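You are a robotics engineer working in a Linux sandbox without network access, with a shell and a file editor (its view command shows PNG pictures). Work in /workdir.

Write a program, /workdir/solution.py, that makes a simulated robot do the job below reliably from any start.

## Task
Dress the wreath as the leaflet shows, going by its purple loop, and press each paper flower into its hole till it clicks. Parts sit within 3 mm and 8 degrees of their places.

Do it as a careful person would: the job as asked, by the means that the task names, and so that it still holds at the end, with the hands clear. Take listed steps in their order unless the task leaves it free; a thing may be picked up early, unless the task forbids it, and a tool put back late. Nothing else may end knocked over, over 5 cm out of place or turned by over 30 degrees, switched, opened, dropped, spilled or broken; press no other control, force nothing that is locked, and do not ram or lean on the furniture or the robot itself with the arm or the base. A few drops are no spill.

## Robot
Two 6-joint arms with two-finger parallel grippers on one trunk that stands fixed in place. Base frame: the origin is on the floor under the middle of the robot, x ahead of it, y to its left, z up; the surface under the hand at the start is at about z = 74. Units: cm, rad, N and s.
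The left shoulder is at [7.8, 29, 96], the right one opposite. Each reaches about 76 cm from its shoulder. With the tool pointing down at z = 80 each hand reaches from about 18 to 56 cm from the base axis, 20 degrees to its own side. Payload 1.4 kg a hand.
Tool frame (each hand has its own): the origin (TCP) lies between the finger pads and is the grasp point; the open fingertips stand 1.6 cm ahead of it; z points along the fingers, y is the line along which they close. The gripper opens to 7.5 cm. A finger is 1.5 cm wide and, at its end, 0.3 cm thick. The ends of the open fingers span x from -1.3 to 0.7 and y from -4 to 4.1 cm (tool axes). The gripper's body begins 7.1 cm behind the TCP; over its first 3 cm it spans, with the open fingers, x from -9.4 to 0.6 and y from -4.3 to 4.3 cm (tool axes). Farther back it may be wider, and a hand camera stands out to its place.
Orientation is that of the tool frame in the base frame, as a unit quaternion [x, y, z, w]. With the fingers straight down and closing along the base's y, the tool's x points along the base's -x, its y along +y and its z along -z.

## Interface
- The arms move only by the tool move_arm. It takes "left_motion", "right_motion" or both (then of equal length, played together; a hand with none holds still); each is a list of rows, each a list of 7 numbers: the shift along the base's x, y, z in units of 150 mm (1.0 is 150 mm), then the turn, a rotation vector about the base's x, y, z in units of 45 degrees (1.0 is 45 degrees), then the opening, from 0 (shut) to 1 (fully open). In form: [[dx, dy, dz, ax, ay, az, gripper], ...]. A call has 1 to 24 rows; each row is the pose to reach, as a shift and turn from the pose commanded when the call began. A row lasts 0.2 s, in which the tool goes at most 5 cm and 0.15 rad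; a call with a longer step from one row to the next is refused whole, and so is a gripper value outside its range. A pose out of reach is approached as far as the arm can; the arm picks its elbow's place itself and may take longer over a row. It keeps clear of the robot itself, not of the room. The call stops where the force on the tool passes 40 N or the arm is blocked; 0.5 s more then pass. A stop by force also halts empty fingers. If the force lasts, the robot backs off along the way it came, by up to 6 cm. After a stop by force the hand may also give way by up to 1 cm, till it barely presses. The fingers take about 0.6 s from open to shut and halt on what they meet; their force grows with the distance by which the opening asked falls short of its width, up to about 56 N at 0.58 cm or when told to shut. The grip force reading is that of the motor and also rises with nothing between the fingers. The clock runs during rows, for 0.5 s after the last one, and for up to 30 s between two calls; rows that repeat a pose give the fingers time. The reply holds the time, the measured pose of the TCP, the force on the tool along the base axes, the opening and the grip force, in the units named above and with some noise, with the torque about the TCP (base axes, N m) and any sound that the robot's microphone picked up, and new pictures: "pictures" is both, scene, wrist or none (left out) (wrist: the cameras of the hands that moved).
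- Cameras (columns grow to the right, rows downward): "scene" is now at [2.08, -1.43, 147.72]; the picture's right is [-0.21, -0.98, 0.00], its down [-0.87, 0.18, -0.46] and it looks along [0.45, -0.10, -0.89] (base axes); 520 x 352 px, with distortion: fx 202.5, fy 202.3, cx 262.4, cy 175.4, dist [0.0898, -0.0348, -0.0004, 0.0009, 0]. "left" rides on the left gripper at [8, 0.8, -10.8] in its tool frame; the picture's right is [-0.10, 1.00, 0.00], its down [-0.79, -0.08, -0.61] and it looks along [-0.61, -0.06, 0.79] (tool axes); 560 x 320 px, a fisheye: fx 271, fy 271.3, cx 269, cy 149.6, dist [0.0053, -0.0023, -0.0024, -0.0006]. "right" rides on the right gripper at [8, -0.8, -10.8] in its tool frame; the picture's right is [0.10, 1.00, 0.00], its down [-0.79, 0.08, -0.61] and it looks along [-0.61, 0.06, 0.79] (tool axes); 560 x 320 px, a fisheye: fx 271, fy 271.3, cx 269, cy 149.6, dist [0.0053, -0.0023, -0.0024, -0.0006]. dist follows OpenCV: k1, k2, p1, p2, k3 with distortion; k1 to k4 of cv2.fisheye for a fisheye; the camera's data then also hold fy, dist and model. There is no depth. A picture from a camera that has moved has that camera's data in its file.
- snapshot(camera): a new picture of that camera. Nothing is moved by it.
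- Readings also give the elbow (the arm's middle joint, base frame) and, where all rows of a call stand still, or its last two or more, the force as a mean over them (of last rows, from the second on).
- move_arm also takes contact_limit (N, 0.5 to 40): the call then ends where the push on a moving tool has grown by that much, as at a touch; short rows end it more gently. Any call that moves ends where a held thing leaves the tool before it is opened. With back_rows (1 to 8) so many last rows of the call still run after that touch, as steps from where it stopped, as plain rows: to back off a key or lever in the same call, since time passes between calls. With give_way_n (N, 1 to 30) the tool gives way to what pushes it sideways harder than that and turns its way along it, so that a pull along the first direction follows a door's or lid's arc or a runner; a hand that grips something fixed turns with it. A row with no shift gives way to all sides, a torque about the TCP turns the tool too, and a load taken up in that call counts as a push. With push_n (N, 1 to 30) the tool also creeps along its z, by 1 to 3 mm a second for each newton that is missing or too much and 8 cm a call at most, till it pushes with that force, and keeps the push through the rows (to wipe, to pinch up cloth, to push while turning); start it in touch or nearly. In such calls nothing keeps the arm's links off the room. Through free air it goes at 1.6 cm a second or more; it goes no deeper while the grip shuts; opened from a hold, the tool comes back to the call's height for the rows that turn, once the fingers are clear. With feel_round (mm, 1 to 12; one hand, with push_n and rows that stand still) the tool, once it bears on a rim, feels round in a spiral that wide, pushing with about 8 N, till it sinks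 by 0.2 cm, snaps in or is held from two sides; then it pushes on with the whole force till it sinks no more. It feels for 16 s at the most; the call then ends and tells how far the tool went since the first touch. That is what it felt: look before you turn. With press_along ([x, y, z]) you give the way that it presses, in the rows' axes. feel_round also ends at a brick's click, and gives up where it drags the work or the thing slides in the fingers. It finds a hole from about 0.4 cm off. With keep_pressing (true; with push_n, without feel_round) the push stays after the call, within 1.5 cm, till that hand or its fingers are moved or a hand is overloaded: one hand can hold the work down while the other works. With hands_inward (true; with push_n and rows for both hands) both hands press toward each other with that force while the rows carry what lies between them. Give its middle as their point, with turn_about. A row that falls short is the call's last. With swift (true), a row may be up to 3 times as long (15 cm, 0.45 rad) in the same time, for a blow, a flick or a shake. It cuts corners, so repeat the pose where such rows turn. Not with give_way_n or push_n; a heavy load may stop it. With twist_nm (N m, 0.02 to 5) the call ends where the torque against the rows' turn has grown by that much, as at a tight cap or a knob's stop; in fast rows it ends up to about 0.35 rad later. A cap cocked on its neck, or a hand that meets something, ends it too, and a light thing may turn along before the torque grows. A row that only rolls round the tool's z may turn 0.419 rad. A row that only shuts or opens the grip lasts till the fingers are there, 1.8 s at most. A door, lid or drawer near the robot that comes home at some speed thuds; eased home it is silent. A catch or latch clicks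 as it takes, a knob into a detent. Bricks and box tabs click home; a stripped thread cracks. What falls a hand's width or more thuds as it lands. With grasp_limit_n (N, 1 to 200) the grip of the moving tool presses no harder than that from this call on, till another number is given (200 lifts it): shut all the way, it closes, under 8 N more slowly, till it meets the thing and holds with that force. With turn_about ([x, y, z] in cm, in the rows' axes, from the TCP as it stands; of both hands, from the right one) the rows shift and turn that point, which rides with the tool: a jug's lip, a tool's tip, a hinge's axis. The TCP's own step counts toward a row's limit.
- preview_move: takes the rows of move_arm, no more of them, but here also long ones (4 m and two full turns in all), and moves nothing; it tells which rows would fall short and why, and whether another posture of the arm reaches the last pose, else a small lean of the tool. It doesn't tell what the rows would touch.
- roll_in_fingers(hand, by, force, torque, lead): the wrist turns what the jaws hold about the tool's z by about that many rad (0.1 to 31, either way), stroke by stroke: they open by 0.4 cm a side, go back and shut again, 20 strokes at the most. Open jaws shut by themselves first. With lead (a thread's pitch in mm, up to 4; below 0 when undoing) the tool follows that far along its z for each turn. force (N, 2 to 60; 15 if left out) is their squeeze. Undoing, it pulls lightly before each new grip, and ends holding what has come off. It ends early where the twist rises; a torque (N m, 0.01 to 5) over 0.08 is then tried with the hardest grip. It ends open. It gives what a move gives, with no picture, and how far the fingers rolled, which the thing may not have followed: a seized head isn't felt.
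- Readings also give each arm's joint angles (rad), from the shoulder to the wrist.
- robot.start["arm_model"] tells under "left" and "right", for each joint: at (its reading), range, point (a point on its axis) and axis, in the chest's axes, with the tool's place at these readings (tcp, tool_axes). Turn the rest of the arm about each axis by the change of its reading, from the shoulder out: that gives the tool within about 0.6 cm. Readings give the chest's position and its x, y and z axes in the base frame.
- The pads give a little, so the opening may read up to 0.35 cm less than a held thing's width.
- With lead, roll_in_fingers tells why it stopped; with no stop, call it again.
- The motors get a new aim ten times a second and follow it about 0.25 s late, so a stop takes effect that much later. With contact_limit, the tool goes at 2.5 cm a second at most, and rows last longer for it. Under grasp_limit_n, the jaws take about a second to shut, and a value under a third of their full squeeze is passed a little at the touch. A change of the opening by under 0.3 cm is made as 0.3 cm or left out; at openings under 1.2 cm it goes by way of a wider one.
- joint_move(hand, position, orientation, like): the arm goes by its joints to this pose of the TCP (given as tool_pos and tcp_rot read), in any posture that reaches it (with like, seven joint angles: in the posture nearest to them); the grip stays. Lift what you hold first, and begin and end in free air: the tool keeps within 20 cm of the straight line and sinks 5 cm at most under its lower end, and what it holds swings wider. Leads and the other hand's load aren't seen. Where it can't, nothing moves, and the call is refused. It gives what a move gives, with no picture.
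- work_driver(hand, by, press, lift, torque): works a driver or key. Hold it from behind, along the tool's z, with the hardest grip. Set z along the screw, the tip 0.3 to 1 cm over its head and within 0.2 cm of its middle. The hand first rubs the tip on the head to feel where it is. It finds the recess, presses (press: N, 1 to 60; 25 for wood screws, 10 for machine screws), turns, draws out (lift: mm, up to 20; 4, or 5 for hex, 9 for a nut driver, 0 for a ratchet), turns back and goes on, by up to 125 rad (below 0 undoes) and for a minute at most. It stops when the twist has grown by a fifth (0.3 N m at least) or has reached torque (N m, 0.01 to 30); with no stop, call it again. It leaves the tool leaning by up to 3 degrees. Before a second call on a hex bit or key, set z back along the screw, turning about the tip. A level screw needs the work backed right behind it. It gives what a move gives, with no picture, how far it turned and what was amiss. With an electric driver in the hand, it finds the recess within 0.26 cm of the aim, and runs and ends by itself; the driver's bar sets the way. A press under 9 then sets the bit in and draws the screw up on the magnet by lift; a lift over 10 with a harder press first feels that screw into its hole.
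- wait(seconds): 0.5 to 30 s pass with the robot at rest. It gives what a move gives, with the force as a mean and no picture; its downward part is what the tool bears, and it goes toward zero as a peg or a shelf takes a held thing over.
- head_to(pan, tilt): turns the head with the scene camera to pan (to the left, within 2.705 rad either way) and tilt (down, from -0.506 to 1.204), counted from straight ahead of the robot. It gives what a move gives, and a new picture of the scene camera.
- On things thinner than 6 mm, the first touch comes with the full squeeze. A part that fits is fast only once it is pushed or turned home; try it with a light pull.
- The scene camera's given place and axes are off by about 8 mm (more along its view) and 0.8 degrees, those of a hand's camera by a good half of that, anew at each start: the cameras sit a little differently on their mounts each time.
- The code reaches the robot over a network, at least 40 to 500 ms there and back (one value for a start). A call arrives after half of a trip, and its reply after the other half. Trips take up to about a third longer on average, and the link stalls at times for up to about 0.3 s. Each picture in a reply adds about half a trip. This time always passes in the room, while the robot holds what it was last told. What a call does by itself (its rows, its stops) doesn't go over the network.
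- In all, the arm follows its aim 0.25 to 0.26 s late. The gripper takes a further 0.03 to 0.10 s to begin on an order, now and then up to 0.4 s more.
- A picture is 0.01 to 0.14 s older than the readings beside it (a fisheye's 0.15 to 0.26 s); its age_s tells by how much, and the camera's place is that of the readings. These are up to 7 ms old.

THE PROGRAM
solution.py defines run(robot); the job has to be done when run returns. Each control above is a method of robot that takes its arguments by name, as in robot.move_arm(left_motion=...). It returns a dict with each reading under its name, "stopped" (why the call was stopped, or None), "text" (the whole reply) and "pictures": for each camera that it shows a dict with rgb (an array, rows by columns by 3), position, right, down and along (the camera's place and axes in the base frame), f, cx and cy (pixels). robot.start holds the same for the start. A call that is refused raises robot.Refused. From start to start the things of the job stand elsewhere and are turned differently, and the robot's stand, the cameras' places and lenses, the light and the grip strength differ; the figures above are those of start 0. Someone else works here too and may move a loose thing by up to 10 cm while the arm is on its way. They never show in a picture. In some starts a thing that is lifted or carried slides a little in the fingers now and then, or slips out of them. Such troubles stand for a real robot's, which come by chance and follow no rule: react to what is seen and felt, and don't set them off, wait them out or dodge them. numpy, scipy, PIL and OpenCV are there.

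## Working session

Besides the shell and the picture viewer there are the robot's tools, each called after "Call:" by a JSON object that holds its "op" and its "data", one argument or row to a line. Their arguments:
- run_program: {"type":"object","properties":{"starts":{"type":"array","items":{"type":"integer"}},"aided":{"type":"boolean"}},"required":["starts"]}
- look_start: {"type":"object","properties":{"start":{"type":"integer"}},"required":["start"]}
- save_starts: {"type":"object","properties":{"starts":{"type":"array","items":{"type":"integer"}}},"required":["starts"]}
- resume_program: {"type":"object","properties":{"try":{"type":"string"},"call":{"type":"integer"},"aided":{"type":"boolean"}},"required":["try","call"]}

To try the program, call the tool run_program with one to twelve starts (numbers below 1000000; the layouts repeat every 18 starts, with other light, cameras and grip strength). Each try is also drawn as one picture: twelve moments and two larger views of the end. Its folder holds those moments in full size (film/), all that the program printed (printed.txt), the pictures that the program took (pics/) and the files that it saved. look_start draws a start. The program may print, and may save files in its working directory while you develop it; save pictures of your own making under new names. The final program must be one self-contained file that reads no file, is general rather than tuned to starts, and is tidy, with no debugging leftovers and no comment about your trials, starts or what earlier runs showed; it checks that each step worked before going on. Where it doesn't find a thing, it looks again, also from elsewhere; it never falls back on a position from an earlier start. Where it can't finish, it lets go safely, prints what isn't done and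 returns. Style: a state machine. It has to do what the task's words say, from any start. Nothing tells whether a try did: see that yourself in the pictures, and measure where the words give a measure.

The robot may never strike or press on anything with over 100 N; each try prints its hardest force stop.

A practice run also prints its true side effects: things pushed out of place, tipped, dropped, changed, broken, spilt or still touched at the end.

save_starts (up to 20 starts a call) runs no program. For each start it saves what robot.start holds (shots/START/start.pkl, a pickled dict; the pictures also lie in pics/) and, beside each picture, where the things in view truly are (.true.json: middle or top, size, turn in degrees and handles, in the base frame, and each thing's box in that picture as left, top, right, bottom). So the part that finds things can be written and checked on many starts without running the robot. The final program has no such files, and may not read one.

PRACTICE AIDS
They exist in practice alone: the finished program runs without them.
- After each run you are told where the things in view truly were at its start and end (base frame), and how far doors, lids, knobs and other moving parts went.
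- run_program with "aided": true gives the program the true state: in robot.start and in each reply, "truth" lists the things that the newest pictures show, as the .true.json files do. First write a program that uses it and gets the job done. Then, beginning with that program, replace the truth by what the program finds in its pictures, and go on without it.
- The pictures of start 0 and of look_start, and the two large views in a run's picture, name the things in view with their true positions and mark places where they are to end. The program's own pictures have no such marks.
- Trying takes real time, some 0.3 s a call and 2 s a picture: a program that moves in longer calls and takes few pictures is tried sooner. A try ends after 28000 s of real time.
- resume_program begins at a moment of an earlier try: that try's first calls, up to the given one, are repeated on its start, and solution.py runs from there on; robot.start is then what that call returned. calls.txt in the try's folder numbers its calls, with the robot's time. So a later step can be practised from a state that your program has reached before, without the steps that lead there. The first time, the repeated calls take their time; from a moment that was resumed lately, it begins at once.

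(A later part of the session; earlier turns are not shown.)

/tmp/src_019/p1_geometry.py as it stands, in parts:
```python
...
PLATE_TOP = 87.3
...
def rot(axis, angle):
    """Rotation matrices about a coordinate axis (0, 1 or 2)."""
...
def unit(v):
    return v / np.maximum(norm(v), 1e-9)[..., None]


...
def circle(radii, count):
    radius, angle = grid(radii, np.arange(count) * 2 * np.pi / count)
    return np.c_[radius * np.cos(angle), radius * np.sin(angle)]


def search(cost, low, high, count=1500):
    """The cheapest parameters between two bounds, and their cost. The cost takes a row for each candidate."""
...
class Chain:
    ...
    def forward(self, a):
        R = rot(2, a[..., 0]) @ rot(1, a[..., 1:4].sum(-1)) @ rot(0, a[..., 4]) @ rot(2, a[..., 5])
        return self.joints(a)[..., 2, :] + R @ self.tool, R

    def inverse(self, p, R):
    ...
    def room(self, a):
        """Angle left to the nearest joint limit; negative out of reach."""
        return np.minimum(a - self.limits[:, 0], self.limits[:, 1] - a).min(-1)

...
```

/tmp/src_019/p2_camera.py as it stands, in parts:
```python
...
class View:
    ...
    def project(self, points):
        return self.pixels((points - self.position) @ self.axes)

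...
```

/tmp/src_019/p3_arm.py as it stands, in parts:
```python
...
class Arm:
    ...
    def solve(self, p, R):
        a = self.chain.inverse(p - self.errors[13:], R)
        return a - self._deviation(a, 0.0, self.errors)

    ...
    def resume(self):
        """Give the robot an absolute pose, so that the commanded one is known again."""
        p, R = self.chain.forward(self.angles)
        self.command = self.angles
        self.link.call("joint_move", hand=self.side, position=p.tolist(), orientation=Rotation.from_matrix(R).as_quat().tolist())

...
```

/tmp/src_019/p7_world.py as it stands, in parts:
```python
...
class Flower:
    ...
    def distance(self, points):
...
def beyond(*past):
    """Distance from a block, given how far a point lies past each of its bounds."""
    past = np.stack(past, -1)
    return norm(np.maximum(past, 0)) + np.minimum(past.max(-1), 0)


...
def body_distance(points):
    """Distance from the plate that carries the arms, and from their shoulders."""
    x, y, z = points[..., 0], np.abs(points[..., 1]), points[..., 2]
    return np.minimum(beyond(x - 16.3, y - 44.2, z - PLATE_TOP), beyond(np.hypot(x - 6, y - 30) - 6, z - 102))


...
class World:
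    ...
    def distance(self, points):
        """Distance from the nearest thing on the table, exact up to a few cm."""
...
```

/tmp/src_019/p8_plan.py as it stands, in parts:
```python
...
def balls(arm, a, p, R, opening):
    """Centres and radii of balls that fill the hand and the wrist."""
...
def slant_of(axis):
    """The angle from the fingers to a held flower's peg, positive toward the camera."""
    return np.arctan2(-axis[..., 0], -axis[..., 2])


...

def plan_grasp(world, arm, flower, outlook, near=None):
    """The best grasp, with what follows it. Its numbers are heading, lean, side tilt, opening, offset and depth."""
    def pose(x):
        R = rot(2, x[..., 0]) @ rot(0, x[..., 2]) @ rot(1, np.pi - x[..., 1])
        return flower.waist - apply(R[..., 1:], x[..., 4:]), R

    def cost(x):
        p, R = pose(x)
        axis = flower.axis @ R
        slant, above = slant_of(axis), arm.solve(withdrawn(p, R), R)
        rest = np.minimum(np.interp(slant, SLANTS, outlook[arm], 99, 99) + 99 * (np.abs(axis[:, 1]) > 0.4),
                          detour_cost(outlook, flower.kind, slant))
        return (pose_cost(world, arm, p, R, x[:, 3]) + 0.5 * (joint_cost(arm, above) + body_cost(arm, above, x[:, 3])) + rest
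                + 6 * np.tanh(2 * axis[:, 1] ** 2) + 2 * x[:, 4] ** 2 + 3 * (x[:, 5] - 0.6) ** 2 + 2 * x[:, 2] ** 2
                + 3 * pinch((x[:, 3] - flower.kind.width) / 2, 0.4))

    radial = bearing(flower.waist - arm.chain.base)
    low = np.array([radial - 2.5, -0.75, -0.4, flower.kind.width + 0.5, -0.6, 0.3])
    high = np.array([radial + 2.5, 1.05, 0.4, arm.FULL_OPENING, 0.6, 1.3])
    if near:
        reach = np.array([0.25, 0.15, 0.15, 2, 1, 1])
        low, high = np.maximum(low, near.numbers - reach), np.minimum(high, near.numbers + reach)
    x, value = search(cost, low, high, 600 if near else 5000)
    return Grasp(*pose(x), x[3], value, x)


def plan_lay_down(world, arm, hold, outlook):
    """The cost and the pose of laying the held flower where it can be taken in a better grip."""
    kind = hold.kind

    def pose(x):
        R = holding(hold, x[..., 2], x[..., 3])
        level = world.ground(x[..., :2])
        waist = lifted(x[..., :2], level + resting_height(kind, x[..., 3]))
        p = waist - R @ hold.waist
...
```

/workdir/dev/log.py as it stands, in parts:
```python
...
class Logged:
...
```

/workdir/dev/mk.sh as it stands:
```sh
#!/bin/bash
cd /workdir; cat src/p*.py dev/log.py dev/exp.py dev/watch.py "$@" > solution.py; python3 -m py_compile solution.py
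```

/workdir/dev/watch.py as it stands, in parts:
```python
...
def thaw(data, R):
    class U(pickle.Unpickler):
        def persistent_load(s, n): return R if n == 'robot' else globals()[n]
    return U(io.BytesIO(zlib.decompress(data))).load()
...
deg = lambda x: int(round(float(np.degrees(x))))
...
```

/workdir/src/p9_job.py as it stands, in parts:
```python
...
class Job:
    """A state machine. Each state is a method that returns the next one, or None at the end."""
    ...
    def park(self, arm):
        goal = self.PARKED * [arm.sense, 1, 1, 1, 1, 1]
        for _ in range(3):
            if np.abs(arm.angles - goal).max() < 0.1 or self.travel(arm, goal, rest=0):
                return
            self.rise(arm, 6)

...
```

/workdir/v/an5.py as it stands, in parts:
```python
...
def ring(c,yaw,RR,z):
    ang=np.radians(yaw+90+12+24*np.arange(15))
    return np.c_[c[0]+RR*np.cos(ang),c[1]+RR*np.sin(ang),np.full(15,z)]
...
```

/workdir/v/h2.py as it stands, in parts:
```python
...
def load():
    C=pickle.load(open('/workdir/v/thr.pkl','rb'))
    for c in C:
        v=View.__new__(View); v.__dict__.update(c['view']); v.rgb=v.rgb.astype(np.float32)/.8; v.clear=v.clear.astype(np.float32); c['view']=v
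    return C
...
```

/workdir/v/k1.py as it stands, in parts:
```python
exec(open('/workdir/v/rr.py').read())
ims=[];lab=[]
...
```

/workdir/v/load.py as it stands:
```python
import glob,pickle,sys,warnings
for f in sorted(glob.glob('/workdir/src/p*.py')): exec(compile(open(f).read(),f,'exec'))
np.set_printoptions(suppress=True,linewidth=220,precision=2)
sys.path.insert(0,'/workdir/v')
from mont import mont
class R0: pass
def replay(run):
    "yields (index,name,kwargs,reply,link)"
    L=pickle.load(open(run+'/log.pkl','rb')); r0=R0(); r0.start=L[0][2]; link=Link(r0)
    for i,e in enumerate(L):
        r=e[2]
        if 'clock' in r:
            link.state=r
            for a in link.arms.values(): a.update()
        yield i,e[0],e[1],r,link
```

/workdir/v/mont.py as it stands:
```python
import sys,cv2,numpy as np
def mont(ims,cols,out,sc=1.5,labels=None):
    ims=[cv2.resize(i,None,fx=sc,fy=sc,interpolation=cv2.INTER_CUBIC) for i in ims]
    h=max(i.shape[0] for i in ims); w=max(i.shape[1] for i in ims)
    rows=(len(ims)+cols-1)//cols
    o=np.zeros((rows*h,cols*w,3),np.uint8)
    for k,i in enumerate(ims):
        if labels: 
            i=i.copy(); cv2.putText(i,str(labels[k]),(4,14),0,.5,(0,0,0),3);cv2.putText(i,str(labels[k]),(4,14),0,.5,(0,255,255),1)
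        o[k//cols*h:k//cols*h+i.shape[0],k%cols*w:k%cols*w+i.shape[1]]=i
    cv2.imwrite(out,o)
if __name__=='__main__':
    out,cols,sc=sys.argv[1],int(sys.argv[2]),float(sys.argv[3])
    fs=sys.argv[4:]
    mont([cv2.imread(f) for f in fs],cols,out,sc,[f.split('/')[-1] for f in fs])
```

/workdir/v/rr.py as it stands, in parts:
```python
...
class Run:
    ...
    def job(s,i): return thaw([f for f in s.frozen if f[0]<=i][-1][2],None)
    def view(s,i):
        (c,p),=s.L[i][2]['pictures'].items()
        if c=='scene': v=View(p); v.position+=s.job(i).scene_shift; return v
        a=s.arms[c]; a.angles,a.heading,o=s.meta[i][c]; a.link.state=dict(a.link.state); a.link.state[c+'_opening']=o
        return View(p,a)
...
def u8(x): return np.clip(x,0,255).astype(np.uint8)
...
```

View /workdir/v/a.png

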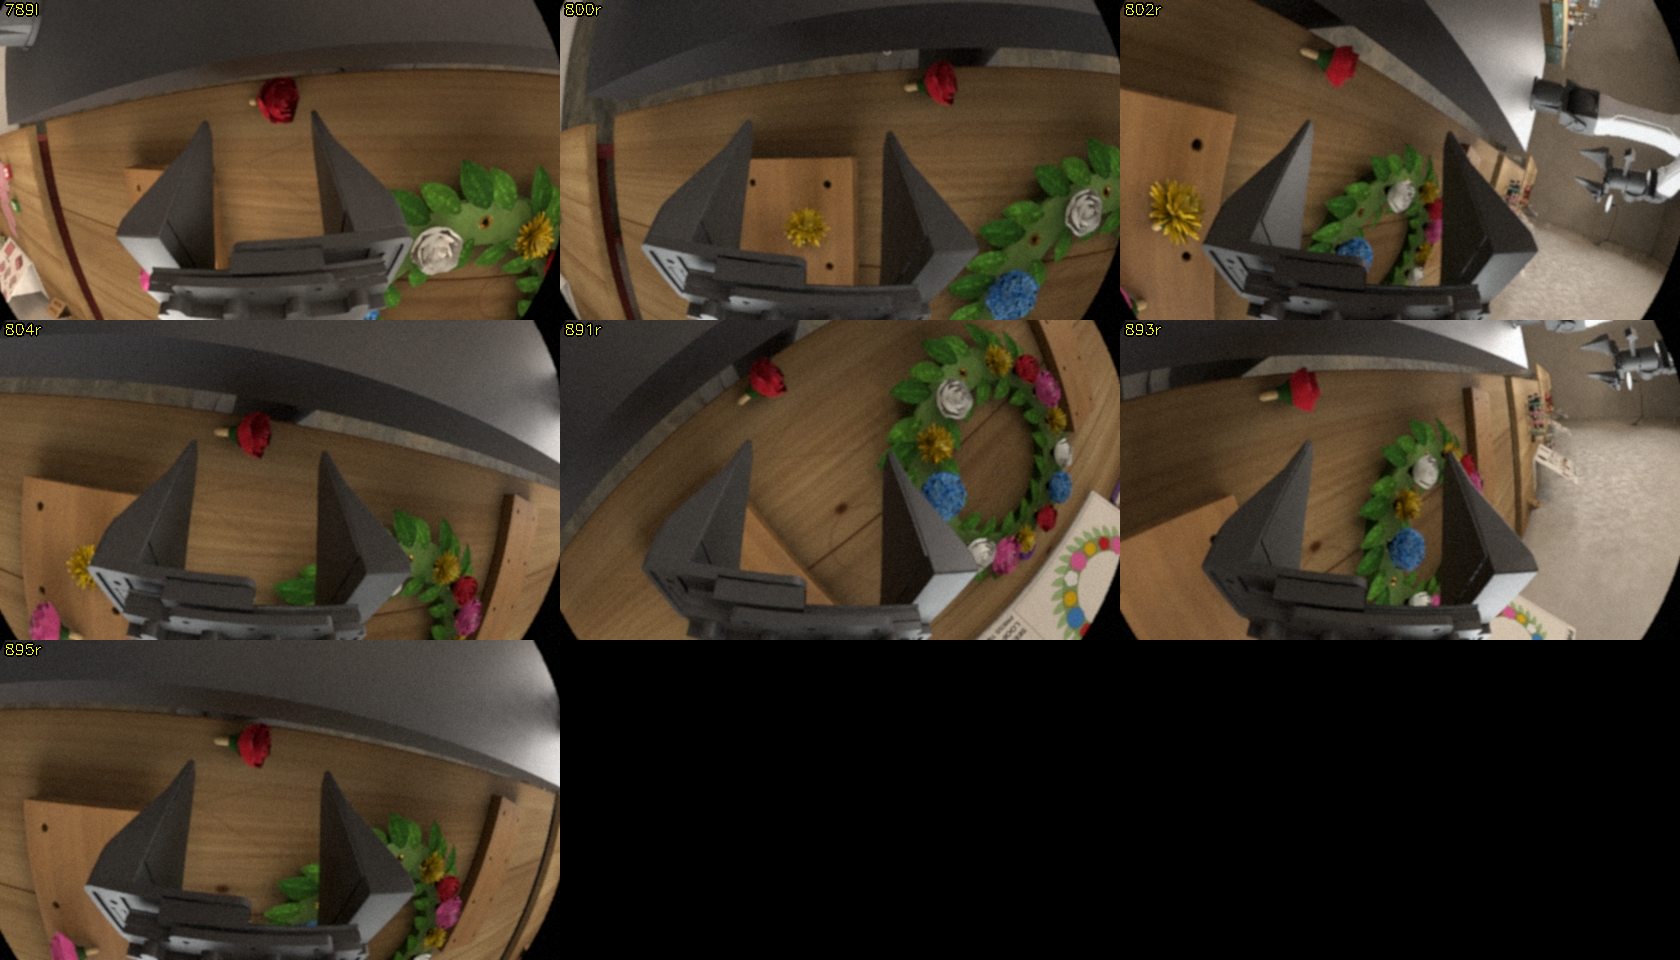

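```bash
cd /workdir; cat > v/k2.py <<'E'
exec(open('/workdir/v/rr.py').read())
src=open('/workdir/src/p8_plan.py').read(); a=src.index('def plan_grasp'); b=src.index('def plan_lay_down')
name,i=sys.argv[1],int(sys.argv[2])
fr=pickle.load(open(f'/workdir/runs/{name}/frozen.pkl','rb')); j=thaw([f for f in fr if f[0]<=i][-1][2],None)
for arm in j.arms: arm.failures=[]; print(arm.side,np.degrees(arm.chain.limits).round().T.tolist(), arm.errors[13:], np.degrees(arm.errors[:6]))
for side,hh,lo in((.4,2.5,-.75),(.8,2.5,-.75),(.8,3.14,-.9)):
    exec(src[a:b].replace('-0.75, -0.4',f'{lo}, -{side}').replace('1.05, 0.4',f'1.05, {side}').replace('2.5',str(hh)).replace('5000','30000'))
    for arm in j.arms:
      for _ in range(2):
        f=j.flower; g=plan_grasp(j.world,arm,f,j.outlook); ax=f.axis@g.R; q=arm.solve(g.p,g.R); c,r=balls(arm,q,g.p,g.R,g.opening); gap=j.world.distance(c)-r
        c,r=balls(arm,q,*arm.chain.forward(q),g.opening); bg=body_distance(c)-r
        print(side,arm.side,round(g.cost,1),[deg(x) for x in g.numbers[:3]],g.numbers[3:],'slant',deg(slant_of(ax)),'skew',deg(np.arcsin(ax[1])),'gap',gap.min().round(2),gap.argmin(),'body',bg.min().round(2),bg.argmin(),'q',np.degrees(q).round())
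E
python3 v/k2.py 019_start31 787
```

```text
left [[-173.0, -88.0, 9.0, -74.0, -88.0, -118.0], [148.0, 118.0, 161.0, 102.0, 88.0, 118.0]] [ 0.78 -0.04  0.05] [ 0.01 -0.15  0.72  1.12  0.89  0.38]
right [[-148.0, -88.0, 9.0, -74.0, -88.0, -118.0], [173.0, 118.0, 161.0, 102.0, 88.0, 118.0]] [ 0.38  1.15 -0.14] [0.04 0.15 0.21 1.68 3.76 0.25]
0.4 left 25.4 [0, -29, -20] [5.27 0.18 1.3 ] slant -24 skew 43 gap 0.57 1 body 0.31 18 q [-56.  52.  79.  50.  34. -51.]
0.4 left 25.6 [0, -26, -19] [6.56 0.36 1.26] slant -21 skew 44 gap 0.44 1 body 0.3 0 q [-57.  50.  80.  48.  31. -53.]
0.4 right 29.8 [2, -42, 2] [ 6.72 -0.15  1.3 ] slant -30 skew 65 gap 0.26 41 body 0.06 18 q [ 37.  51.  93.  71. -28.  26.]
0.4 right 29.2 [2, -43, 8] [7.08 0.1  1.3 ] slant -27 skew 70 gap 0.33 41 body 0.13 18 q [ 36.  51.  94.  69. -31.  21.]
0.8 left 25.5 [0, -31, -19] [6.13 0.45 1.3 ] slant -26 skew 44 gap 0.55 1 body 0.3 0 q [-56.  54.  75.  54.  35. -50.]
0.8 left 25.6 [0, -30, -21] [5.51 0.48 1.3 ] slant -25 skew 42 gap 0.6 1 body 0.31 18 q [-56.  52.  78.  50.  35. -50.]
0.8 right 29.6 [2, -42, 4] [5.87 0.35 1.3 ] slant -29 skew 66 gap 0.29 41 body 0.1 0 q [ 36.  50.  94.  70. -28.  24.]
0.8 right 29.1 [2, -43, 8] [7.48 0.05 1.3 ] slant -27 skew 70 gap 0.35 41 body 0.13 0 q [ 36.  51.  94.  69. -31.  21.]
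0.8 left 25.4 [0, -29, -21] [5.23 0.16 1.3 ] slant -24 skew 42 gap 0.55 1 body 0.31 0 q [-56.  51.  79.  49.  34. -51.]
0.8 left 25.5 [0, -24, -19] [ 6.15 -0.07  1.3 ] slant -19 skew 44 gap 0.43 1 body 0.33 0 q [-57.  48.  83.  46.  29. -54.]
0.8 right 29.5 [2, -42, 6] [6.19 0.04 1.3 ] slant -27 skew 69 gap 0.23 19 body 0.11 18 q [ 36.  50.  95.  69. -30.  23.]
0.8 right 29.7 [2, -43, 8] [5.74 0.5  1.3 ] slant -27 skew 70 gap 0.24 19 body 0.14 18 q [ 35.  50.  95.  69. -31.  21.]
```

```bash
cd /workdir; cat > v/k3.py <<'E'
exec(open('/workdir/v/rr.py').read())
r=Run('019_start31'); ims=[]
for i in (789,800,804,895):
    v=r.view(i); z=1.4; im=cv2.resize(u8(v.rgb[...,::-1]*1.3),None,fx=z,fy=z,interpolation=cv2.INTER_CUBIC)
    for h,c in ((87.3,(0,0,255)),(83,(0,255,255)),(80,(0,255,0)),(77,(255,255,0)),(74,(255,0,255))):
        P=np.c_[np.full(30,16.3),np.linspace(-44,44,30),np.full(30,h)]
        for q in (v.project(P)*z).astype(int): cv2.circle(im,tuple(q.tolist()),2,c,-1)
    ims.append(im); print(v.position)
mont(ims,2,'/workdir/v/a.png',1,['']*4)
E
python3 v/k3.py; grep -l preview dev/*.py; grep -n preview -B8 -A10 dev/e[0-9].py | head -90
```

```text
[17.98 -1.57 95.26]
[ 23.01 -10.64  97.56]
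[ 22.09 -10.7   96.12]
[ 18.63 -12.1   96.23]
dev/e1.py
dev/e8.py
dev/e1.py-1-def run(robot):
dev/e1.py-2-    x=X(robot)
dev/e1.py-3-    try:
dev/e1.py-4-        x.go('right',[30,-52,90],ori(),verbose=True,pictures='wrist')
dev/e1.py-5-        x.call('snapshot',True,camera='right')
dev/e1.py:6:        x.call('preview_move',True,right_motion=[[3,0,0,0,0,0,1]])
dev/e1.py-7-        x.jm('right',[32.5,-55.5,83],ori(),verbose=True)
dev/e1.py-8-        x.call('snapshot',camera='right')
dev/e1.py-9-        x.go('right',[32.5,-55.5,81.5],ori(0,30),pictures='wrist')
dev/e1.py-10-        x.go('right',[30,-55.5,80],ori(0,45),pictures='both')
dev/e1.py-11-        x.go('right',[30,-55.5,86],ori(0,0))
dev/e1.py-12-        x.go('right',[23.9,-55.2,81],ori(0,0),pictures='wrist')
dev/e1.py-13-        x.go('right',[23.9,-55.2,81],ori(-60,20),pictures='wrist')
dev/e1.py-14-        x.go('right',[23.9,-55.2,81],ori(0,30),pictures='wrist')
dev/e1.py-15-        x.go('right',[30,-50,95],ori(0,0))
dev/e1.py-16-        x.go('left',[39,-5,88],ori(-30,20),pictures='wrist')
--
dev/e8.py-33-            while n < 200:
dev/e8.py-34-                p = np.array([rng.uniform(14, 32), arm.sense * rng.uniform(-10, 50), rng.choice([76.5, 78, 84, 90])]); M = stance(rng.uniform(-np.pi, np.pi), rng.uniform(-.7, .85))
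dev/e8.py-35-                if arm.chain.room(arm.chain.inverse(p, M)) < .05: continue
dev/e8.py-36-                n += 1; rows = []; pa, Ra = p0, R0
dev/e8.py-37-                for a in np.linspace(arm.command, arm.chain.inverse(p + [0, 0, 10], M), 5)[1:]:
dev/e8.py-38-                    pa, Ra = arm.chain.forward(a); rows.append((pa, Ra))
dev/e8.py-39-                rows.append((p, M))
dev/e8.py-40-                m = [np.r_[(q - p0) / 15, Rotation.from_matrix(N @ R0.T).as_rotvec() / (np.pi / 4), 1].tolist() for q, N in rows]
dev/e8.py:41:                try: r = robot.preview_move(**{side + '_motion': m}); out.append((side, p, M, r['text']))
dev/e8.py-42-                except robot.Refused as e: out.append((side, p, M, 'REFUSED ' + str(e)))
dev/e8.py:43:            pickle.dump(out, open('preview.pkl', 'wb'))
dev/e8.py-44-    except Exception: R.note(traceback.format_exc())
dev/e8.py-45-    finally: R.save()
```

View /workdir/v/a.png

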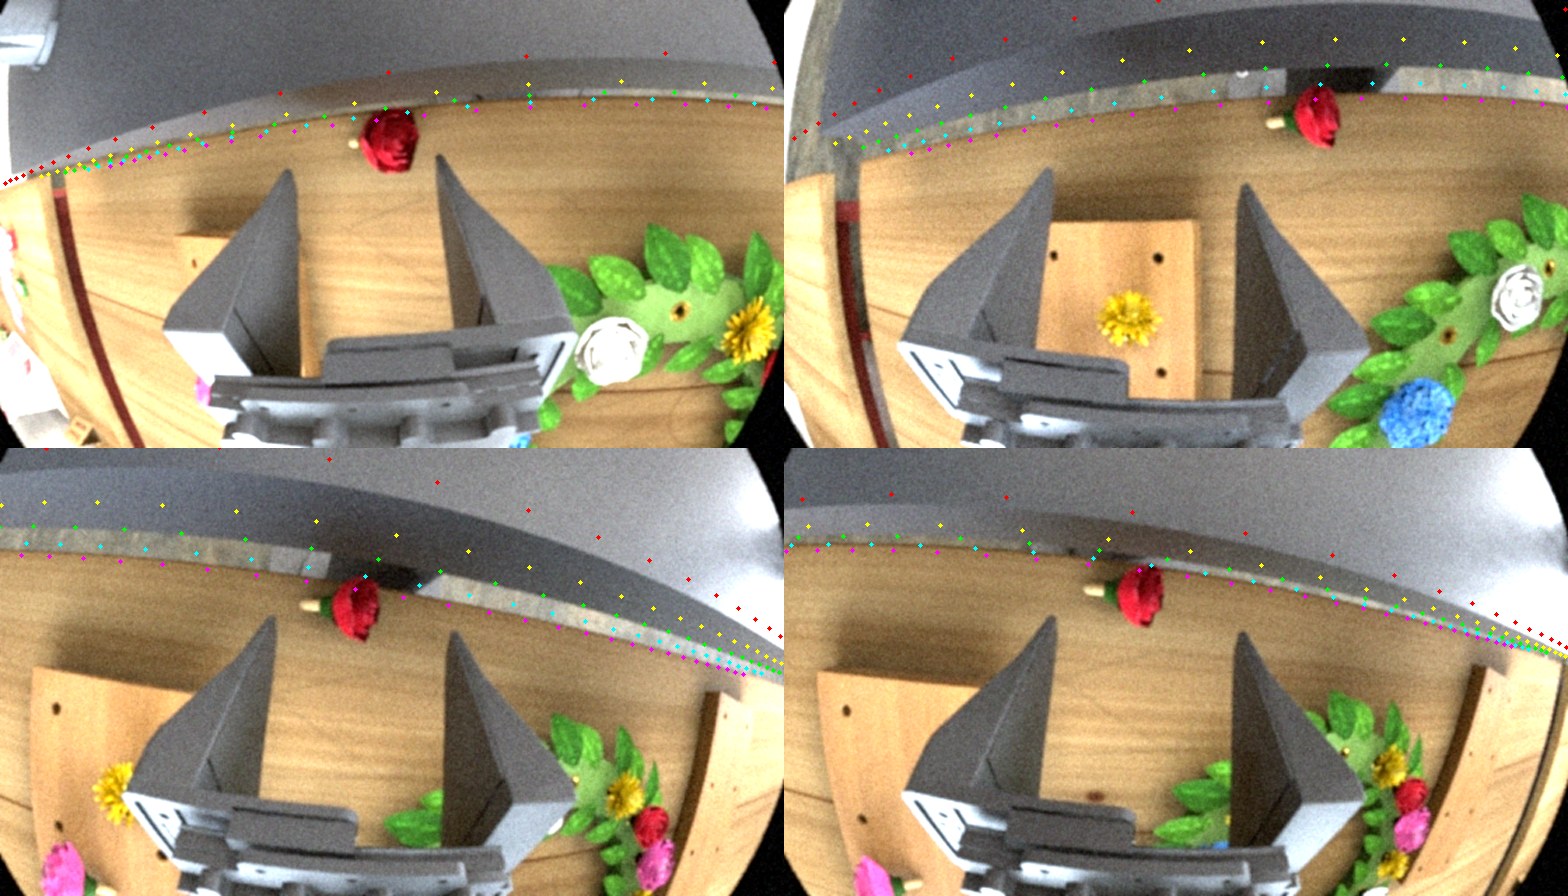

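```bash
cd /workdir; ls runs/*/preview.pkl; grep -l preview v/*.py; cat $(grep -l preview v/*.py | tail -1); cat dev/e8.py | sed -n 25,36p
```

```text
runs/011_start3/preview.pkl
v/an16.py
exec(open('/workdir/v/load.py').read())
r=R0(); r.start=pickle.load(open('/workdir/shots/3/start.pkl','rb')); link=Link(r)
FINGER=np.array([[.5,1.4,.2],[-.3,1.4,.2],[.45,0,.35],[-.5,0,.35],[-1.5,0,.35],[.3,-1.5,.55],[-1.3,-1.5,.55],[-2.7,-1.5,.55],[.1,-3.2,.75],[-2.1,-3.2,.75],[-4.1,-3.2,.75],[0,-5.5,.9],[-3,-5.5,.9],[-6.2,-5.5,.9]])
PALM=np.array([[x,y,-8.5,1.6] for x in (-.8,-4.4,-7.8) for y in (-3,3)]+[[-4.4,0,-12,3],[-4.4,0,-16.6,4],[3.5,0,-12,1]])
def spheres(arm,a,o=7.5):
    p,M=arm.chain.forward(a); F=np.vstack([np.c_[FINGER[:,0],s*(o/2+FINGER[:,2]),FINGER[:,1:]] for s in (1,-1)]+[PALM,[8.7,.8*arm.sense,-11.7,2]])
    J=arm.chain.joints(a); ax=(rot(2,a[0])@rot(1,a[1:4].sum()))[:,0]
    return np.vstack([np.c_[p+F[:,:3]@M.T,F[:,3]],np.r_[J[2]-5.5*ax,3.2],np.r_[J[1],4]])
O=pickle.load(open('/workdir/runs/011_start3/preview.pkl','rb')); S=[];Y=[];K=[]
for side,p,M,t in O:
    arm=link.arms[side]
    if t.startswith('every') or 'row 5 (row 5: the arm would meet' in t: S.append(spheres(arm,arm.chain.inverse(p,M))); Y.append(not t.startswith('every')); K.append(t)
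S=np.array(S);Y=np.array(Y)
def d(X,W,Z):
    q=np.stack([S[...,0]-X,np.abs(S[...,1])-W,S[...,2]-Z],-1); return (norm(np.maximum(q,0))+np.minimum(q.max(-1),0)-S[...,3])
res=sorted((((d(X,W,Z).min(1)<0)!=Y).sum(),X,W,Z) for X in np.arange(14,20,.5) for W in np.arange(38,48,1.) for Z in np.arange(83,92,.5))
print(res[:10]); D=d(*res[0][1:]); m=D.min(1)
for i in np.where((m<0)!=Y)[0]: print(Y[i],m[i].round(1),D[i].argmin(),S[i,D[i].argmin()].round(1))
print(np.sort(m[Y])[-8:],np.sort(m[~Y])[:8])
for i,name,k,r,l2 in replay('/workdir/runs/010_start13'):
    if i==5:
        v=View(r['pictures']['scene'])
        for z in (85,87,89): print(z,v.on_level(np.array([[172,370],[630,370],[400,366]])/1.5,z).ravel())
N=open(f'/workdir/runs/010_start3/notes.txt').read().split('\n')
E={l.split()[2]:np.array(eval(l[l.index('['):])) for l in N if 'ERRORS' in l}
for i,name,k,r,l2 in replay('/workdir/runs/010_start3'):
    if i==286:
        l2.arms['right'].errors=E['right']; v=View(r['pictures']['right'],l2.arms['right'])
        for px in [(556,215),(557,287)]:
            dd=v.rays(np.array([130+px[0]/2.6,px[1]/2.6])); print([v.position+dd*(y-v.position[1])/dd[1] for y in (38,40,42)])
def d(X,W,Z,Z0,Rr):
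    q=np.stack([S[...,0]-X,np.abs(S[...,1])-W,np.maximum(S[...,2]-Z,Z0-S[...,2])],-1); b=(norm(np.maximum(q,0))+np.minimum(q.max(-1),0)-S[...,3])
    q=np.stack([np.hypot(S[...,0]-6,np.abs(S[...,1])-30)-Rr,S[...,2]-100],-1); return np.minimum(b,norm(np.maximum(q,0))+np.minimum(q.max(-1),0)-S[...,3])
res=sorted((((d(X,W,Z,Z0,Rr).min(1)<0)!=Y).sum(),X,W,Z,Z0,Rr) for X in np.arange(13,19,.5).tolist() for W in range(38,44) for Z in range(84,91) for Z0 in (70,79,81,83) for Rr in (5,7))
print(res[:6]); D=d(*res[0][1:]); m=D.min(1)
for i in np.where((m<0)!=Y)[0]: print(Y[i],m[i].round(1),D[i].argmin(),S[i,D[i].argmin()].round(1),K[i][60:130])
        for f in (6, 12, 18, 24, 30, 36):
            arm.press(tip, [np.array([0, 0, -f * u]) for u in (.8, 1)], rest=3); c = 'crack' in link.state['text']; st(f'top {f}')
            if c: break
        arm.line(g + [0, 0, 6], M, step=2, rest=2)
        # body boundary
        rng = np.random.default_rng(1); out = []
        for side in SIDES:
            arm = link.arms[side]; park(link, side); p0, R0 = arm.chain.forward(arm.command); n = 0
            while n < 200:
                p = np.array([rng.uniform(14, 32), arm.sense * rng.uniform(-10, 50), rng.choice([76.5, 78, 84, 90])]); M = stance(rng.uniform(-np.pi, np.pi), rng.uniform(-.7, .85))
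                if arm.chain.room(arm.chain.inverse(p, M)) < .05: continue
                n += 1; rows = []; pa, Ra = p0, R0
```

```bash
cd /workdir; cat > dev/e12.py <<'E'
def run(robot):
    R = Logged(robot); job = Job(R); out = []; rng = np.random.default_rng(int(robot.start['left_tool_pos'][0] * 100))
    def gap(P, z0): return beyond(P[..., 0] - 16.3, np.abs(P[..., 1]) - 44.2, np.maximum(P[..., 2] - PLATE_TOP, z0 - P[..., 2]))
    try:
        for arm in job.arms:
            arm.resume(); park(job.link, arm.side); p0, R0 = arm.chain.forward(arm.command); n = 0
            while n < 120:
                p = np.array([rng.uniform(14, 21), arm.sense * rng.uniform(-15, 20), rng.uniform(75.5, 79)])
                M = rot(2, rng.uniform(-np.pi, np.pi)) @ rot(0, rng.uniform(-.9, .9)) @ rot(1, np.pi - rng.uniform(-.9, 1))
                a = arm.chain.inverse(p, M); o = rng.choice([5, 7.5])
                if arm.chain.room(a) < .08: continue
                c, r = balls(arm, a, p, M, o)
                if (gap(c, 83) - r).min() < -.3 or (gap(c, 60) - r).min() > 1.2: continue
                b = arm.chain.inverse(p + [9, 0, 5], M)
                if arm.chain.room(b) < .05: continue
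                n += 1; rows = [arm.chain.forward(q) for q in np.linspace(arm.command, b, 5)[1:]] + [(p + [4, 0, 0], M), (p, M)]
                m = [np.r_[(q - p0) / 15, Rotation.from_matrix(N @ R0.T).as_rotvec() / (np.pi / 4), o / 7.5].tolist() for q, N in rows]
                try: t = robot.preview_move(**{arm.side + '_motion': m})['text']
                except robot.Refused as e: t = 'REFUSED ' + str(e)
                out.append((arm.side, p, M, o, c, r, t))
    except Exception: print(traceback.format_exc())
    pickle.dump(out, open('preview.pkl', 'wb'))
E
dev/mk.sh dev/e12.py
```

```text
(no output)
```

Call:
{"op": "run_program", "data": {
  "starts": [13,0],
  "aided": true
}}

```text
start 13: the program ran to its end; ended at 1 s after 1 calls; force stops 0; side effects: none; picture: runs/020_start13/film.png
truly, at the start (base frame, cm): leafy wreath ring middle [39.7, 7.2, 75.2], turned -90.0 degrees; peony head middle [44.6, 45.0, 76.5], turned 179.0 degrees; rose head middle [43.5, -34.8, 75.2], turned -105.0 degrees; chrysanthemum head middle [20.1, -18.1, 76.2], turned 67.0 degrees; hydrangea head middle [44.8, 34.8, 77.4], turned -99.0 degrees; rose head middle [17.9, -9.5, 75.2], turned -91.0 degrees; rose head middle [53.2, 35.6, 75.2], turned -166.0 degrees; peony head middle [30.4, -33.0, 76.5], turned 76.0 degrees; chrysanthemum head middle [24.8, 18.9, 76.1], turned 121.0 degrees; rose head middle [35.1, 45.7, 75.2], turned 159.0 degrees; hydrangea head middle [48.1, -25.7, 77.4], turned -90.0 degrees; rose head middle [32.0, -14.7, 76.2], turned 132.0 degrees; chrysanthemum head middle [37.5, 35.9, 77.0], turned -99.0 degrees; peony head middle [55.0, -15.8, 76.5], turned 40.0 degrees; rose head middle [22.0, 44.7, 75.2], turned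 -75.0 degrees; chrysanthemum head middle [62.6, 42.0, 76.2], turned 126.0 degrees
truly, at the end (base frame, cm): leafy wreath ring middle [39.7, 7.2, 75.2], turned -90.0 degrees; peony head middle [44.6, 45.0, 76.5], turned 179.0 degrees; rose head middle [43.5, -34.8, 75.2], turned -105.0 degrees; chrysanthemum head middle [20.1, -18.1, 76.2], turned 67.0 degrees; hydrangea head middle [44.8, 34.8, 77.4], turned -99.0 degrees; rose head middle [17.9, -9.5, 75.2], turned -91.0 degrees; rose head middle [53.2, 35.6, 75.2], turned -166.0 degrees; peony head middle [30.4, -33.0, 76.5], turned 76.0 degrees; chrysanthemum head middle [24.8, 18.9, 76.1], turned 121.0 degrees; rose head middle [35.1, 45.7, 75.2], turned 159.0 degrees; hydrangea head middle [48.1, -25.7, 77.4], turned -90.0 degrees; rose head middle [32.0, -14.7, 76.2], turned 132.0 degrees; chrysanthemum head middle [37.5, 35.9, 77.0], turned -99.0 degrees; peony head middle [55.0, -15.8, 76.5], turned 40.0 degrees; rose head middle [22.0, 44.7, 75.2], turned -75.0 degrees; chrysanthemum head middle [62.6, 42.0, 76.2], turned 126.0 degrees
Traceback (most recent call last):
  File "solution.py", line 2008, in run
    arm.resume(); park(job.link, arm.side); p0, R0 = arm.chain.forward(arm.command); n = 0
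                  ~~~~^^^^^^^^^^^^^^^^^^^^
  File "solution.py", line 1851, in park
    arm = link.arms[side]; hop(arm, np.array([1.25 * arm.sense, -.1, 1.5, 1.5, 0, 0]))
                           ~~~^^^^^^^^^^^^^^^^^^^^^^^^^^^^^^^^^^^^^^^^^^^^^^^^^^^^^^^^
  File "solution.py", line 1849, in hop
    return arm.go(a, rest)
           ~~~~~~^^^^^^^^^
  File "solution.py", line 443, in go
    last = a - (via[-1] if len(via) else self.angles)
                           ~~~^^^^^
TypeError: object of type 'int' has no len()

start 0: the program ran to its end; ended at 1 s after 1 calls; force stops 0; side effects: none; picture: runs/020_start0/film.png
truly, at the start (base frame, cm): leafy wreath ring middle [39.1, -11.9, 75.2], turned -88.0 degrees; peony head middle [55.8, 21.3, 76.5], turned 144.0 degrees; rose head middle [49.1, -53.8, 75.2], turned 94.0 degrees; chrysanthemum head middle [62.0, -38.4, 76.2], turned 137.0 degrees; hydrangea head middle [30.1, 27.7, 76.6], turned -4.0 degrees; rose head middle [23.9, -55.2, 75.2], turned -127.0 degrees; rose head middle [39.2, 27.6, 75.2], turned -9.0 degrees; peony head middle [48.7, -33.1, 76.5], turned -136.0 degrees; chrysanthemum head middle [20.1, 8.4, 76.2], turned -178.0 degrees; rose head middle [33.3, 19.7, 77.1], turned -90.0 degrees; hydrangea head middle [52.2, -47.0, 76.6], turned 178.0 degrees; rose head middle [19.3, -43.3, 75.2], turned -95.0 degrees; chrysanthemum head middle [56.0, 12.2, 76.2], turned -117.0 degrees; peony head middle [32.5, -55.5, 76.5], turned -72.0 degrees; rose head middle [22.4, 22.1, 76.2], turned 170.0 degrees; chrysanthemum head middle [42.6, 8.5, 76.2], turned 31.0 degrees
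truly, at the end (base frame, cm): leafy wreath ring middle [39.1, -11.9, 75.2], turned -88.0 degrees; peony head middle [55.8, 21.3, 76.5], turned 144.0 degrees; rose head middle [49.1, -53.8, 75.2], turned 94.0 degrees; chrysanthemum head middle [62.0, -38.4, 76.2], turned 137.0 degrees; hydrangea head middle [30.1, 27.7, 76.6], turned -4.0 degrees; rose head middle [23.9, -55.2, 75.2], turned -127.0 degrees; rose head middle [39.2, 27.6, 75.2], turned -9.0 degrees; peony head middle [48.7, -33.1, 76.5], turned -136.0 degrees; chrysanthemum head middle [20.1, 8.4, 76.2], turned -178.0 degrees; rose head middle [33.3, 19.7, 77.1], turned -90.0 degrees; hydrangea head middle [52.2, -47.0, 76.6], turned 178.0 degrees; rose head middle [19.3, -43.3, 75.2], turned -95.0 degrees; chrysanthemum head middle [56.0, 12.2, 76.2], turned -117.0 degrees; peony head middle [32.5, -55.5, 76.5], turned -72.0 degrees; rose head middle [22.4, 22.1, 76.2], turned 170.0 degrees; chrysanthemum head middle [42.6, 8.5, 76.2], turned 31.0 degrees
Traceback (most recent call last):
  File "solution.py", line 2008, in run
    arm.resume(); park(job.link, arm.side); p0, R0 = arm.chain.forward(arm.command); n = 0
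                  ~~~~^^^^^^^^^^^^^^^^^^^^
  File "solution.py", line 1851, in park
    arm = link.arms[side]; hop(arm, np.array([1.25 * arm.sense, -.1, 1.5, 1.5, 0, 0]))
                           ~~~^^^^^^^^^^^^^^^^^^^^^^^^^^^^^^^^^^^^^^^^^^^^^^^^^^^^^^^^
  File "solution.py", line 1849, in hop
    return arm.go(a, rest)
           ~~~~~~^^^^^^^^^
  File "solution.py", line 443, in go
    last = a - (via[-1] if len(via) else self.angles)
                           ~~~^^^^^
TypeError: object of type 'int' has no len()
```

```bash
cd /workdir; sed -i 's/return arm.go(a, rest)/return arm.go(a, rest=rest)/' dev/exp.py; dev/mk.sh dev/e12.py
```

```text
(no output)
```

Call:
{"op": "run_program", "data": {
  "starts": [13],
  "aided": true
}}

```text
start 13: the program ran to its end; ended at 34 s after 244 calls; force stops 0; side effects: none; picture: runs/021_start13/film.png
truly, at the start (base frame, cm): leafy wreath ring middle [39.7, 7.2, 75.2], turned -90.0 degrees; peony head middle [44.6, 45.0, 76.5], turned 179.0 degrees; rose head middle [43.5, -34.8, 75.2], turned -105.0 degrees; chrysanthemum head middle [20.1, -18.1, 76.2], turned 67.0 degrees; hydrangea head middle [44.8, 34.8, 77.4], turned -99.0 degrees; rose head middle [17.9, -9.5, 75.2], turned -91.0 degrees; rose head middle [53.2, 35.6, 75.2], turned -166.0 degrees; peony head middle [30.4, -33.0, 76.5], turned 76.0 degrees; chrysanthemum head middle [24.8, 18.9, 76.1], turned 121.0 degrees; rose head middle [35.1, 45.7, 75.2], turned 159.0 degrees; hydrangea head middle [48.1, -25.7, 77.4], turned -90.0 degrees; rose head middle [32.0, -14.7, 76.2], turned 132.0 degrees; chrysanthemum head middle [37.5, 35.9, 77.0], turned -99.0 degrees; peony head middle [55.0, -15.8, 76.5], turned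 40.0 degrees; rose head middle [22.0, 44.7, 75.2], turned -75.0 degrees; chrysanthemum head middle [62.6, 42.0, 76.2], turned 126.0 degrees
truly, at the end (base frame, cm): leafy wreath ring middle [39.7, 7.2, 75.2], turned -90.0 degrees; peony head middle [44.6, 45.0, 76.5], turned 179.0 degrees; rose head middle [43.5, -34.8, 75.2], turned -105.0 degrees; chrysanthemum head middle [20.1, -18.1, 76.2], turned 67.0 degrees; hydrangea head middle [44.8, 34.8, 77.4], turned -99.0 degrees; rose head middle [17.9, -9.5, 75.2], turned -91.0 degrees; rose head middle [53.2, 35.6, 75.2], turned -166.0 degrees; peony head middle [30.4, -33.0, 76.5], turned 76.0 degrees; chrysanthemum head middle [24.8, 18.9, 76.1], turned 121.0 degrees; rose head middle [35.1, 45.7, 75.2], turned 159.0 degrees; hydrangea head middle [48.1, -25.7, 77.4], turned -90.0 degrees; rose head middle [32.0, -14.7, 76.2], turned 132.0 degrees; chrysanthemum head middle [37.5, 35.9, 77.0], turned -99.0 degrees; peony head middle [55.0, -15.8, 76.5], turned 40.0 degrees; rose head middle [22.0, 44.7, 75.2], turned -75.0 degrees; chrysanthemum head middle [62.6, 42.0, 76.2], turned 126.0 degrees
```

```bash
cd /workdir; cat > v/k4.py <<'E'
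exec(open('/workdir/v/load.py').read())
O=pickle.load(open('/workdir/runs/021_start13/preview.pkl','rb'))
from collections import Counter
print(Counter(re.sub(r'\d+\.\d+','#',o[-1])[:110] for o in O).most_common(8))
O=[o for o in O if o[-1].startswith('every') or re.search(r'row [56]: the arm would meet',o[-1]) and not re.search(r'row [1-4]:',o[-1])]
C=np.array([o[4] for o in O]); r=O[0][5]; Y=np.array([not o[-1].startswith('every') for o in O]); print(len(Y),Y.sum())
def gap(X,z0): return beyond(C[...,0]-X,np.abs(C[...,1])-44.2,np.maximum(C[...,2]-PLATE_TOP,z0-C[...,2]))-r
res=sorted((int(((gap(X,z0).min(1)<m)!=Y).sum()),X,z0,m) for X in np.arange(14,17.5,.25).tolist() for z0 in (60,76,77,78,78.5,79,79.5,80,81,82) for m in (0,.25,.5,.75,1,1.5))
print(res[:12]); print([x for x in res if x[2]==60][:2])
_,X,z0,m=res[0]; G=gap(16.3,z0)
for i in np.argsort(G.min(1)):
    if (G[i].min()<.55)!=Y[i]: print(Y[i],G[i].min().round(2),G[i].argmin(),C[i,G[i].argmin()].round(1),O[i][3],end=' | ')
E
python3 v/k4.py
```

```text
[('every row is in reach', 99), ("right hand would fall short: row 6 (row 6: the arm would meet the robot's body; short by # cm and # rad; no cl", 64), ("left hand would fall short: row 6 (row 6: the arm would meet the robot's body; short by # cm and # rad; no cle", 63), ('left hand would fall short: row 4, 5, 6 (row 4: joint 6 at its end (1 is at the shoulder); short by # cm and #', 4), ('right hand would fall short: row 4, 5, 6 (row 4: joint 6 at its end (1 is at the shoulder); short by # cm and ', 4), ("right hand would fall short: row 5, 6 (row 5: the arm would meet the robot's body; short by # cm and # rad; no", 4), ("left hand would fall short: row 5, 6 (row 5: the arm would meet the robot's body; short by # cm and # rad; no ", 2)]
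232 133
[(36, 16.5, 79.5, 0), (39, 16.25, 79, 0), (39, 16.25, 79.5, 0), (40, 16.25, 78.5, 0), (40, 16.5, 80, 0), (40, 17.0, 80, 0), (41, 16.0, 79.5, 0.25), (41, 16.5, 78.5, 0), (42, 16.0, 78.5, 0), (42, 16.25, 79.5, 0.25), (42, 16.75, 80, 0), (43, 16.0, 79, 0.25)]
[(62, 16.25, 60, 0), (63, 16.0, 60, 0)]
False -0.77 44 [17.8 21.9 79.4] 7.5 | False -0.28 44 [12.4 13.4 89.3] 7.5 | False -0.26 44 [14.6 10.2 89.3] 7.5 | False -0.24 44 [14.8  8.9 89.4] 5.0 | False -0.23 44 [13.9 -3.2 89.4] 5.0 | False -0.21 44 [15.1 -3.9 89.4] 5.0 | False -0.21 44 [ 8.7  2.7 89.4] 5.0 | False -0.15 44 [ 14.3 -15.2  89.4] 7.5 | False -0.14 20 [16.4  9.4 79.8] 7.5 | False -0.13 44 [18.5 -3.1 86.3] 5.0 | False -0.08 7 [16.7 23.  79.3] 7.5 | False -0.07 44 [16.6 -3.8 89.5] 7.5 | False -0.07 25 [16.8  6.3 79.6] 7.5 | False -0.03 44 [13.2 14.9 89.6] 5.0 | False -0.02 44 [10.8 12.3 89.6] 5.0 | False 0.04 44 [14.2 -9.7 89.6] 5.0 | False 0.11 21 [16.5  8.2 79.2] 7.5 | False 0.12 44 [ 18.7 -11.8  85.5] 7.5 | False 0.12 25 [16.9  9.3 79.3] 7.5 | False 0.13 44 [15.3  4.4 89.7] 5.0 | False 0.15 44 [ 13.8 -23.2  89.7] 5.0 | False 0.15 22 [16.8  2.6 79.4] 7.5 | False 0.18 7 [ 16.8 -11.2  79. ] 7.5 | False 0.21 15 [ 16.6 -13.   78.4] 7.5 | False 0.22 25 [17.1 -7.1 79.5] 7.5 | False 0.22 44 [16.7 -4.  89.8] 7.5 | False 0.22 25 [16.9 -4.7 79.1] 7.5 | False 0.25 20 [ 16.8 -11.2  79.6] 7.5 | False 0.27 22 [16.4  3.7 78.9] 7.5 | False 0.27 25 [ 17.1 -22.6  79.3] 7.5 | False 0.27 11 [17.2 22.9 79. ] 7.5 | False 0.28 44 [17.6 12.5 89.5] 7.5 | False 0.29 44 [11.8  4.  89.9] 5.0 | False 0.31 44 [18.7 27.8 88.3] 7.5 | False 0.34 44 [18.9 -1.2 85.2] 7.5 | False 0.36 18 [16.7  0.9 79.1] 7.5 | False 0.37 7 [16.6 11.4 78.6] 7.5 | False 0.38 44 [12.1  3.2 90. ] 5.0 | False 0.39 7 [17.2 22.7 79.2] 7.5 | False 0.4 44 [14.6 -9.3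 90. ] 5.0 | False 0.42 44 [12.7 -1.2 90. ] 7.5 | False 0.43 44 [13.5  9.1 90. ] 5.0 | False 0.47 44 [16.1  7.9 90.1] 5.0 | False 0.49 7 [17.3 -0.  79.4] 7.5 | True 0.64 0 [17.1  9.5 79.5] 5.0 | True 0.69 2 [17.1 19.7 79. ] 5.0 | True 0.75 44 [17.9  9.2 89.9] 5.0 | True 0.8 10 [17.8 -5.7 79.5] 5.0 | True 0.98 22 [ 17.6 -10.3  79.3] 5.0 | True 1.15 7 [ 17.9 -12.3  79. ] 5.0 | True 1.8 31 [18.6 12.  78.4] 5.0 | 
```

```bash
cd /workdir; cat > v/k5.py <<'E'
exec(open('/workdir/v/rr.py').read())
r=Run('019_start35'); w=r.job(100).world; ims=[]; lab=[]
c=np.array([75,w.ring[1]+5,82.]); S=[]
for i,(n,k,rep) in enumerate(r.L):
    P=rep.get('pictures') or {}
    if len(P)==1 and 'scene' not in P and i>45:
        (s,p),=P.items(); d=unit(c-np.array(p['position'])); 
        if d@np.array(p['along'])>.75: S.append((abs(d[1]),i))
S.sort(reverse=True); print(S[:30])
for _,i in S[:12:2]:
    v=r.view(i); ims.append(u8(v.rgb[...,::-1]*1.2).copy()); lab.append(str(i))
    for lean,col in((20,(0,0,255)),(55,(255,255,0))):
        for y in (16.8,-27.5):
            t=np.arange(0,31,3.); P=np.c_[67.5+t*np.sin(np.radians(lean)),np.full(len(t),y),74+t*np.cos(np.radians(lean))]
            for q in v.project(P).astype(int): cv2.circle(ims[-1],tuple(q.tolist()),2,col,-1)
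mont(ims,3,'/workdir/v/a.png',1,lab)
E
python3 v/k5.py
```

```text
[(np.float64(0.8126287967590395), 431), (np.float64(0.7395801802274226), 910), (np.float64(0.7324812782051988), 597), (np.float64(0.7196024450311844), 916), (np.float64(0.7119417922441224), 671), (np.float64(0.7064843179020317), 662), (np.float64(0.7022581355459517), 217), (np.float64(0.6836537321465508), 664), (np.float64(0.6819177825134906), 361), (np.float64(0.6230361686086003), 183), (np.float64(0.6089520200627435), 260), (np.float64(0.6085144989566367), 262), (np.float64(0.6084013231350749), 258), (np.float64(0.6070810731378645), 248), (np.float64(0.5895940563828792), 246), (np.float64(0.586355012596758), 481), (np.float64(0.5822995231203109), 225), (np.float64(0.5779938896948382), 553), (np.float64(0.5652722926119205), 219), (np.float64(0.560020168360843), 100), (np.float64(0.5391469582963522), 1000), (np.float64(0.5387326578942067), 992), (np.float64(0.5381038095800618), 984), (np.float64(0.5367422658165085), 976), (np.float64(0.5193019253250003), 197), (np.float64(0.5143468271238463), 195), (np.float64(0.512567758328669), 204), (np.float64(0.510553303143231), 208), (np.float64(0.5101862463103743), 202), (np.float64(0.5101606463924382), 206)]
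```

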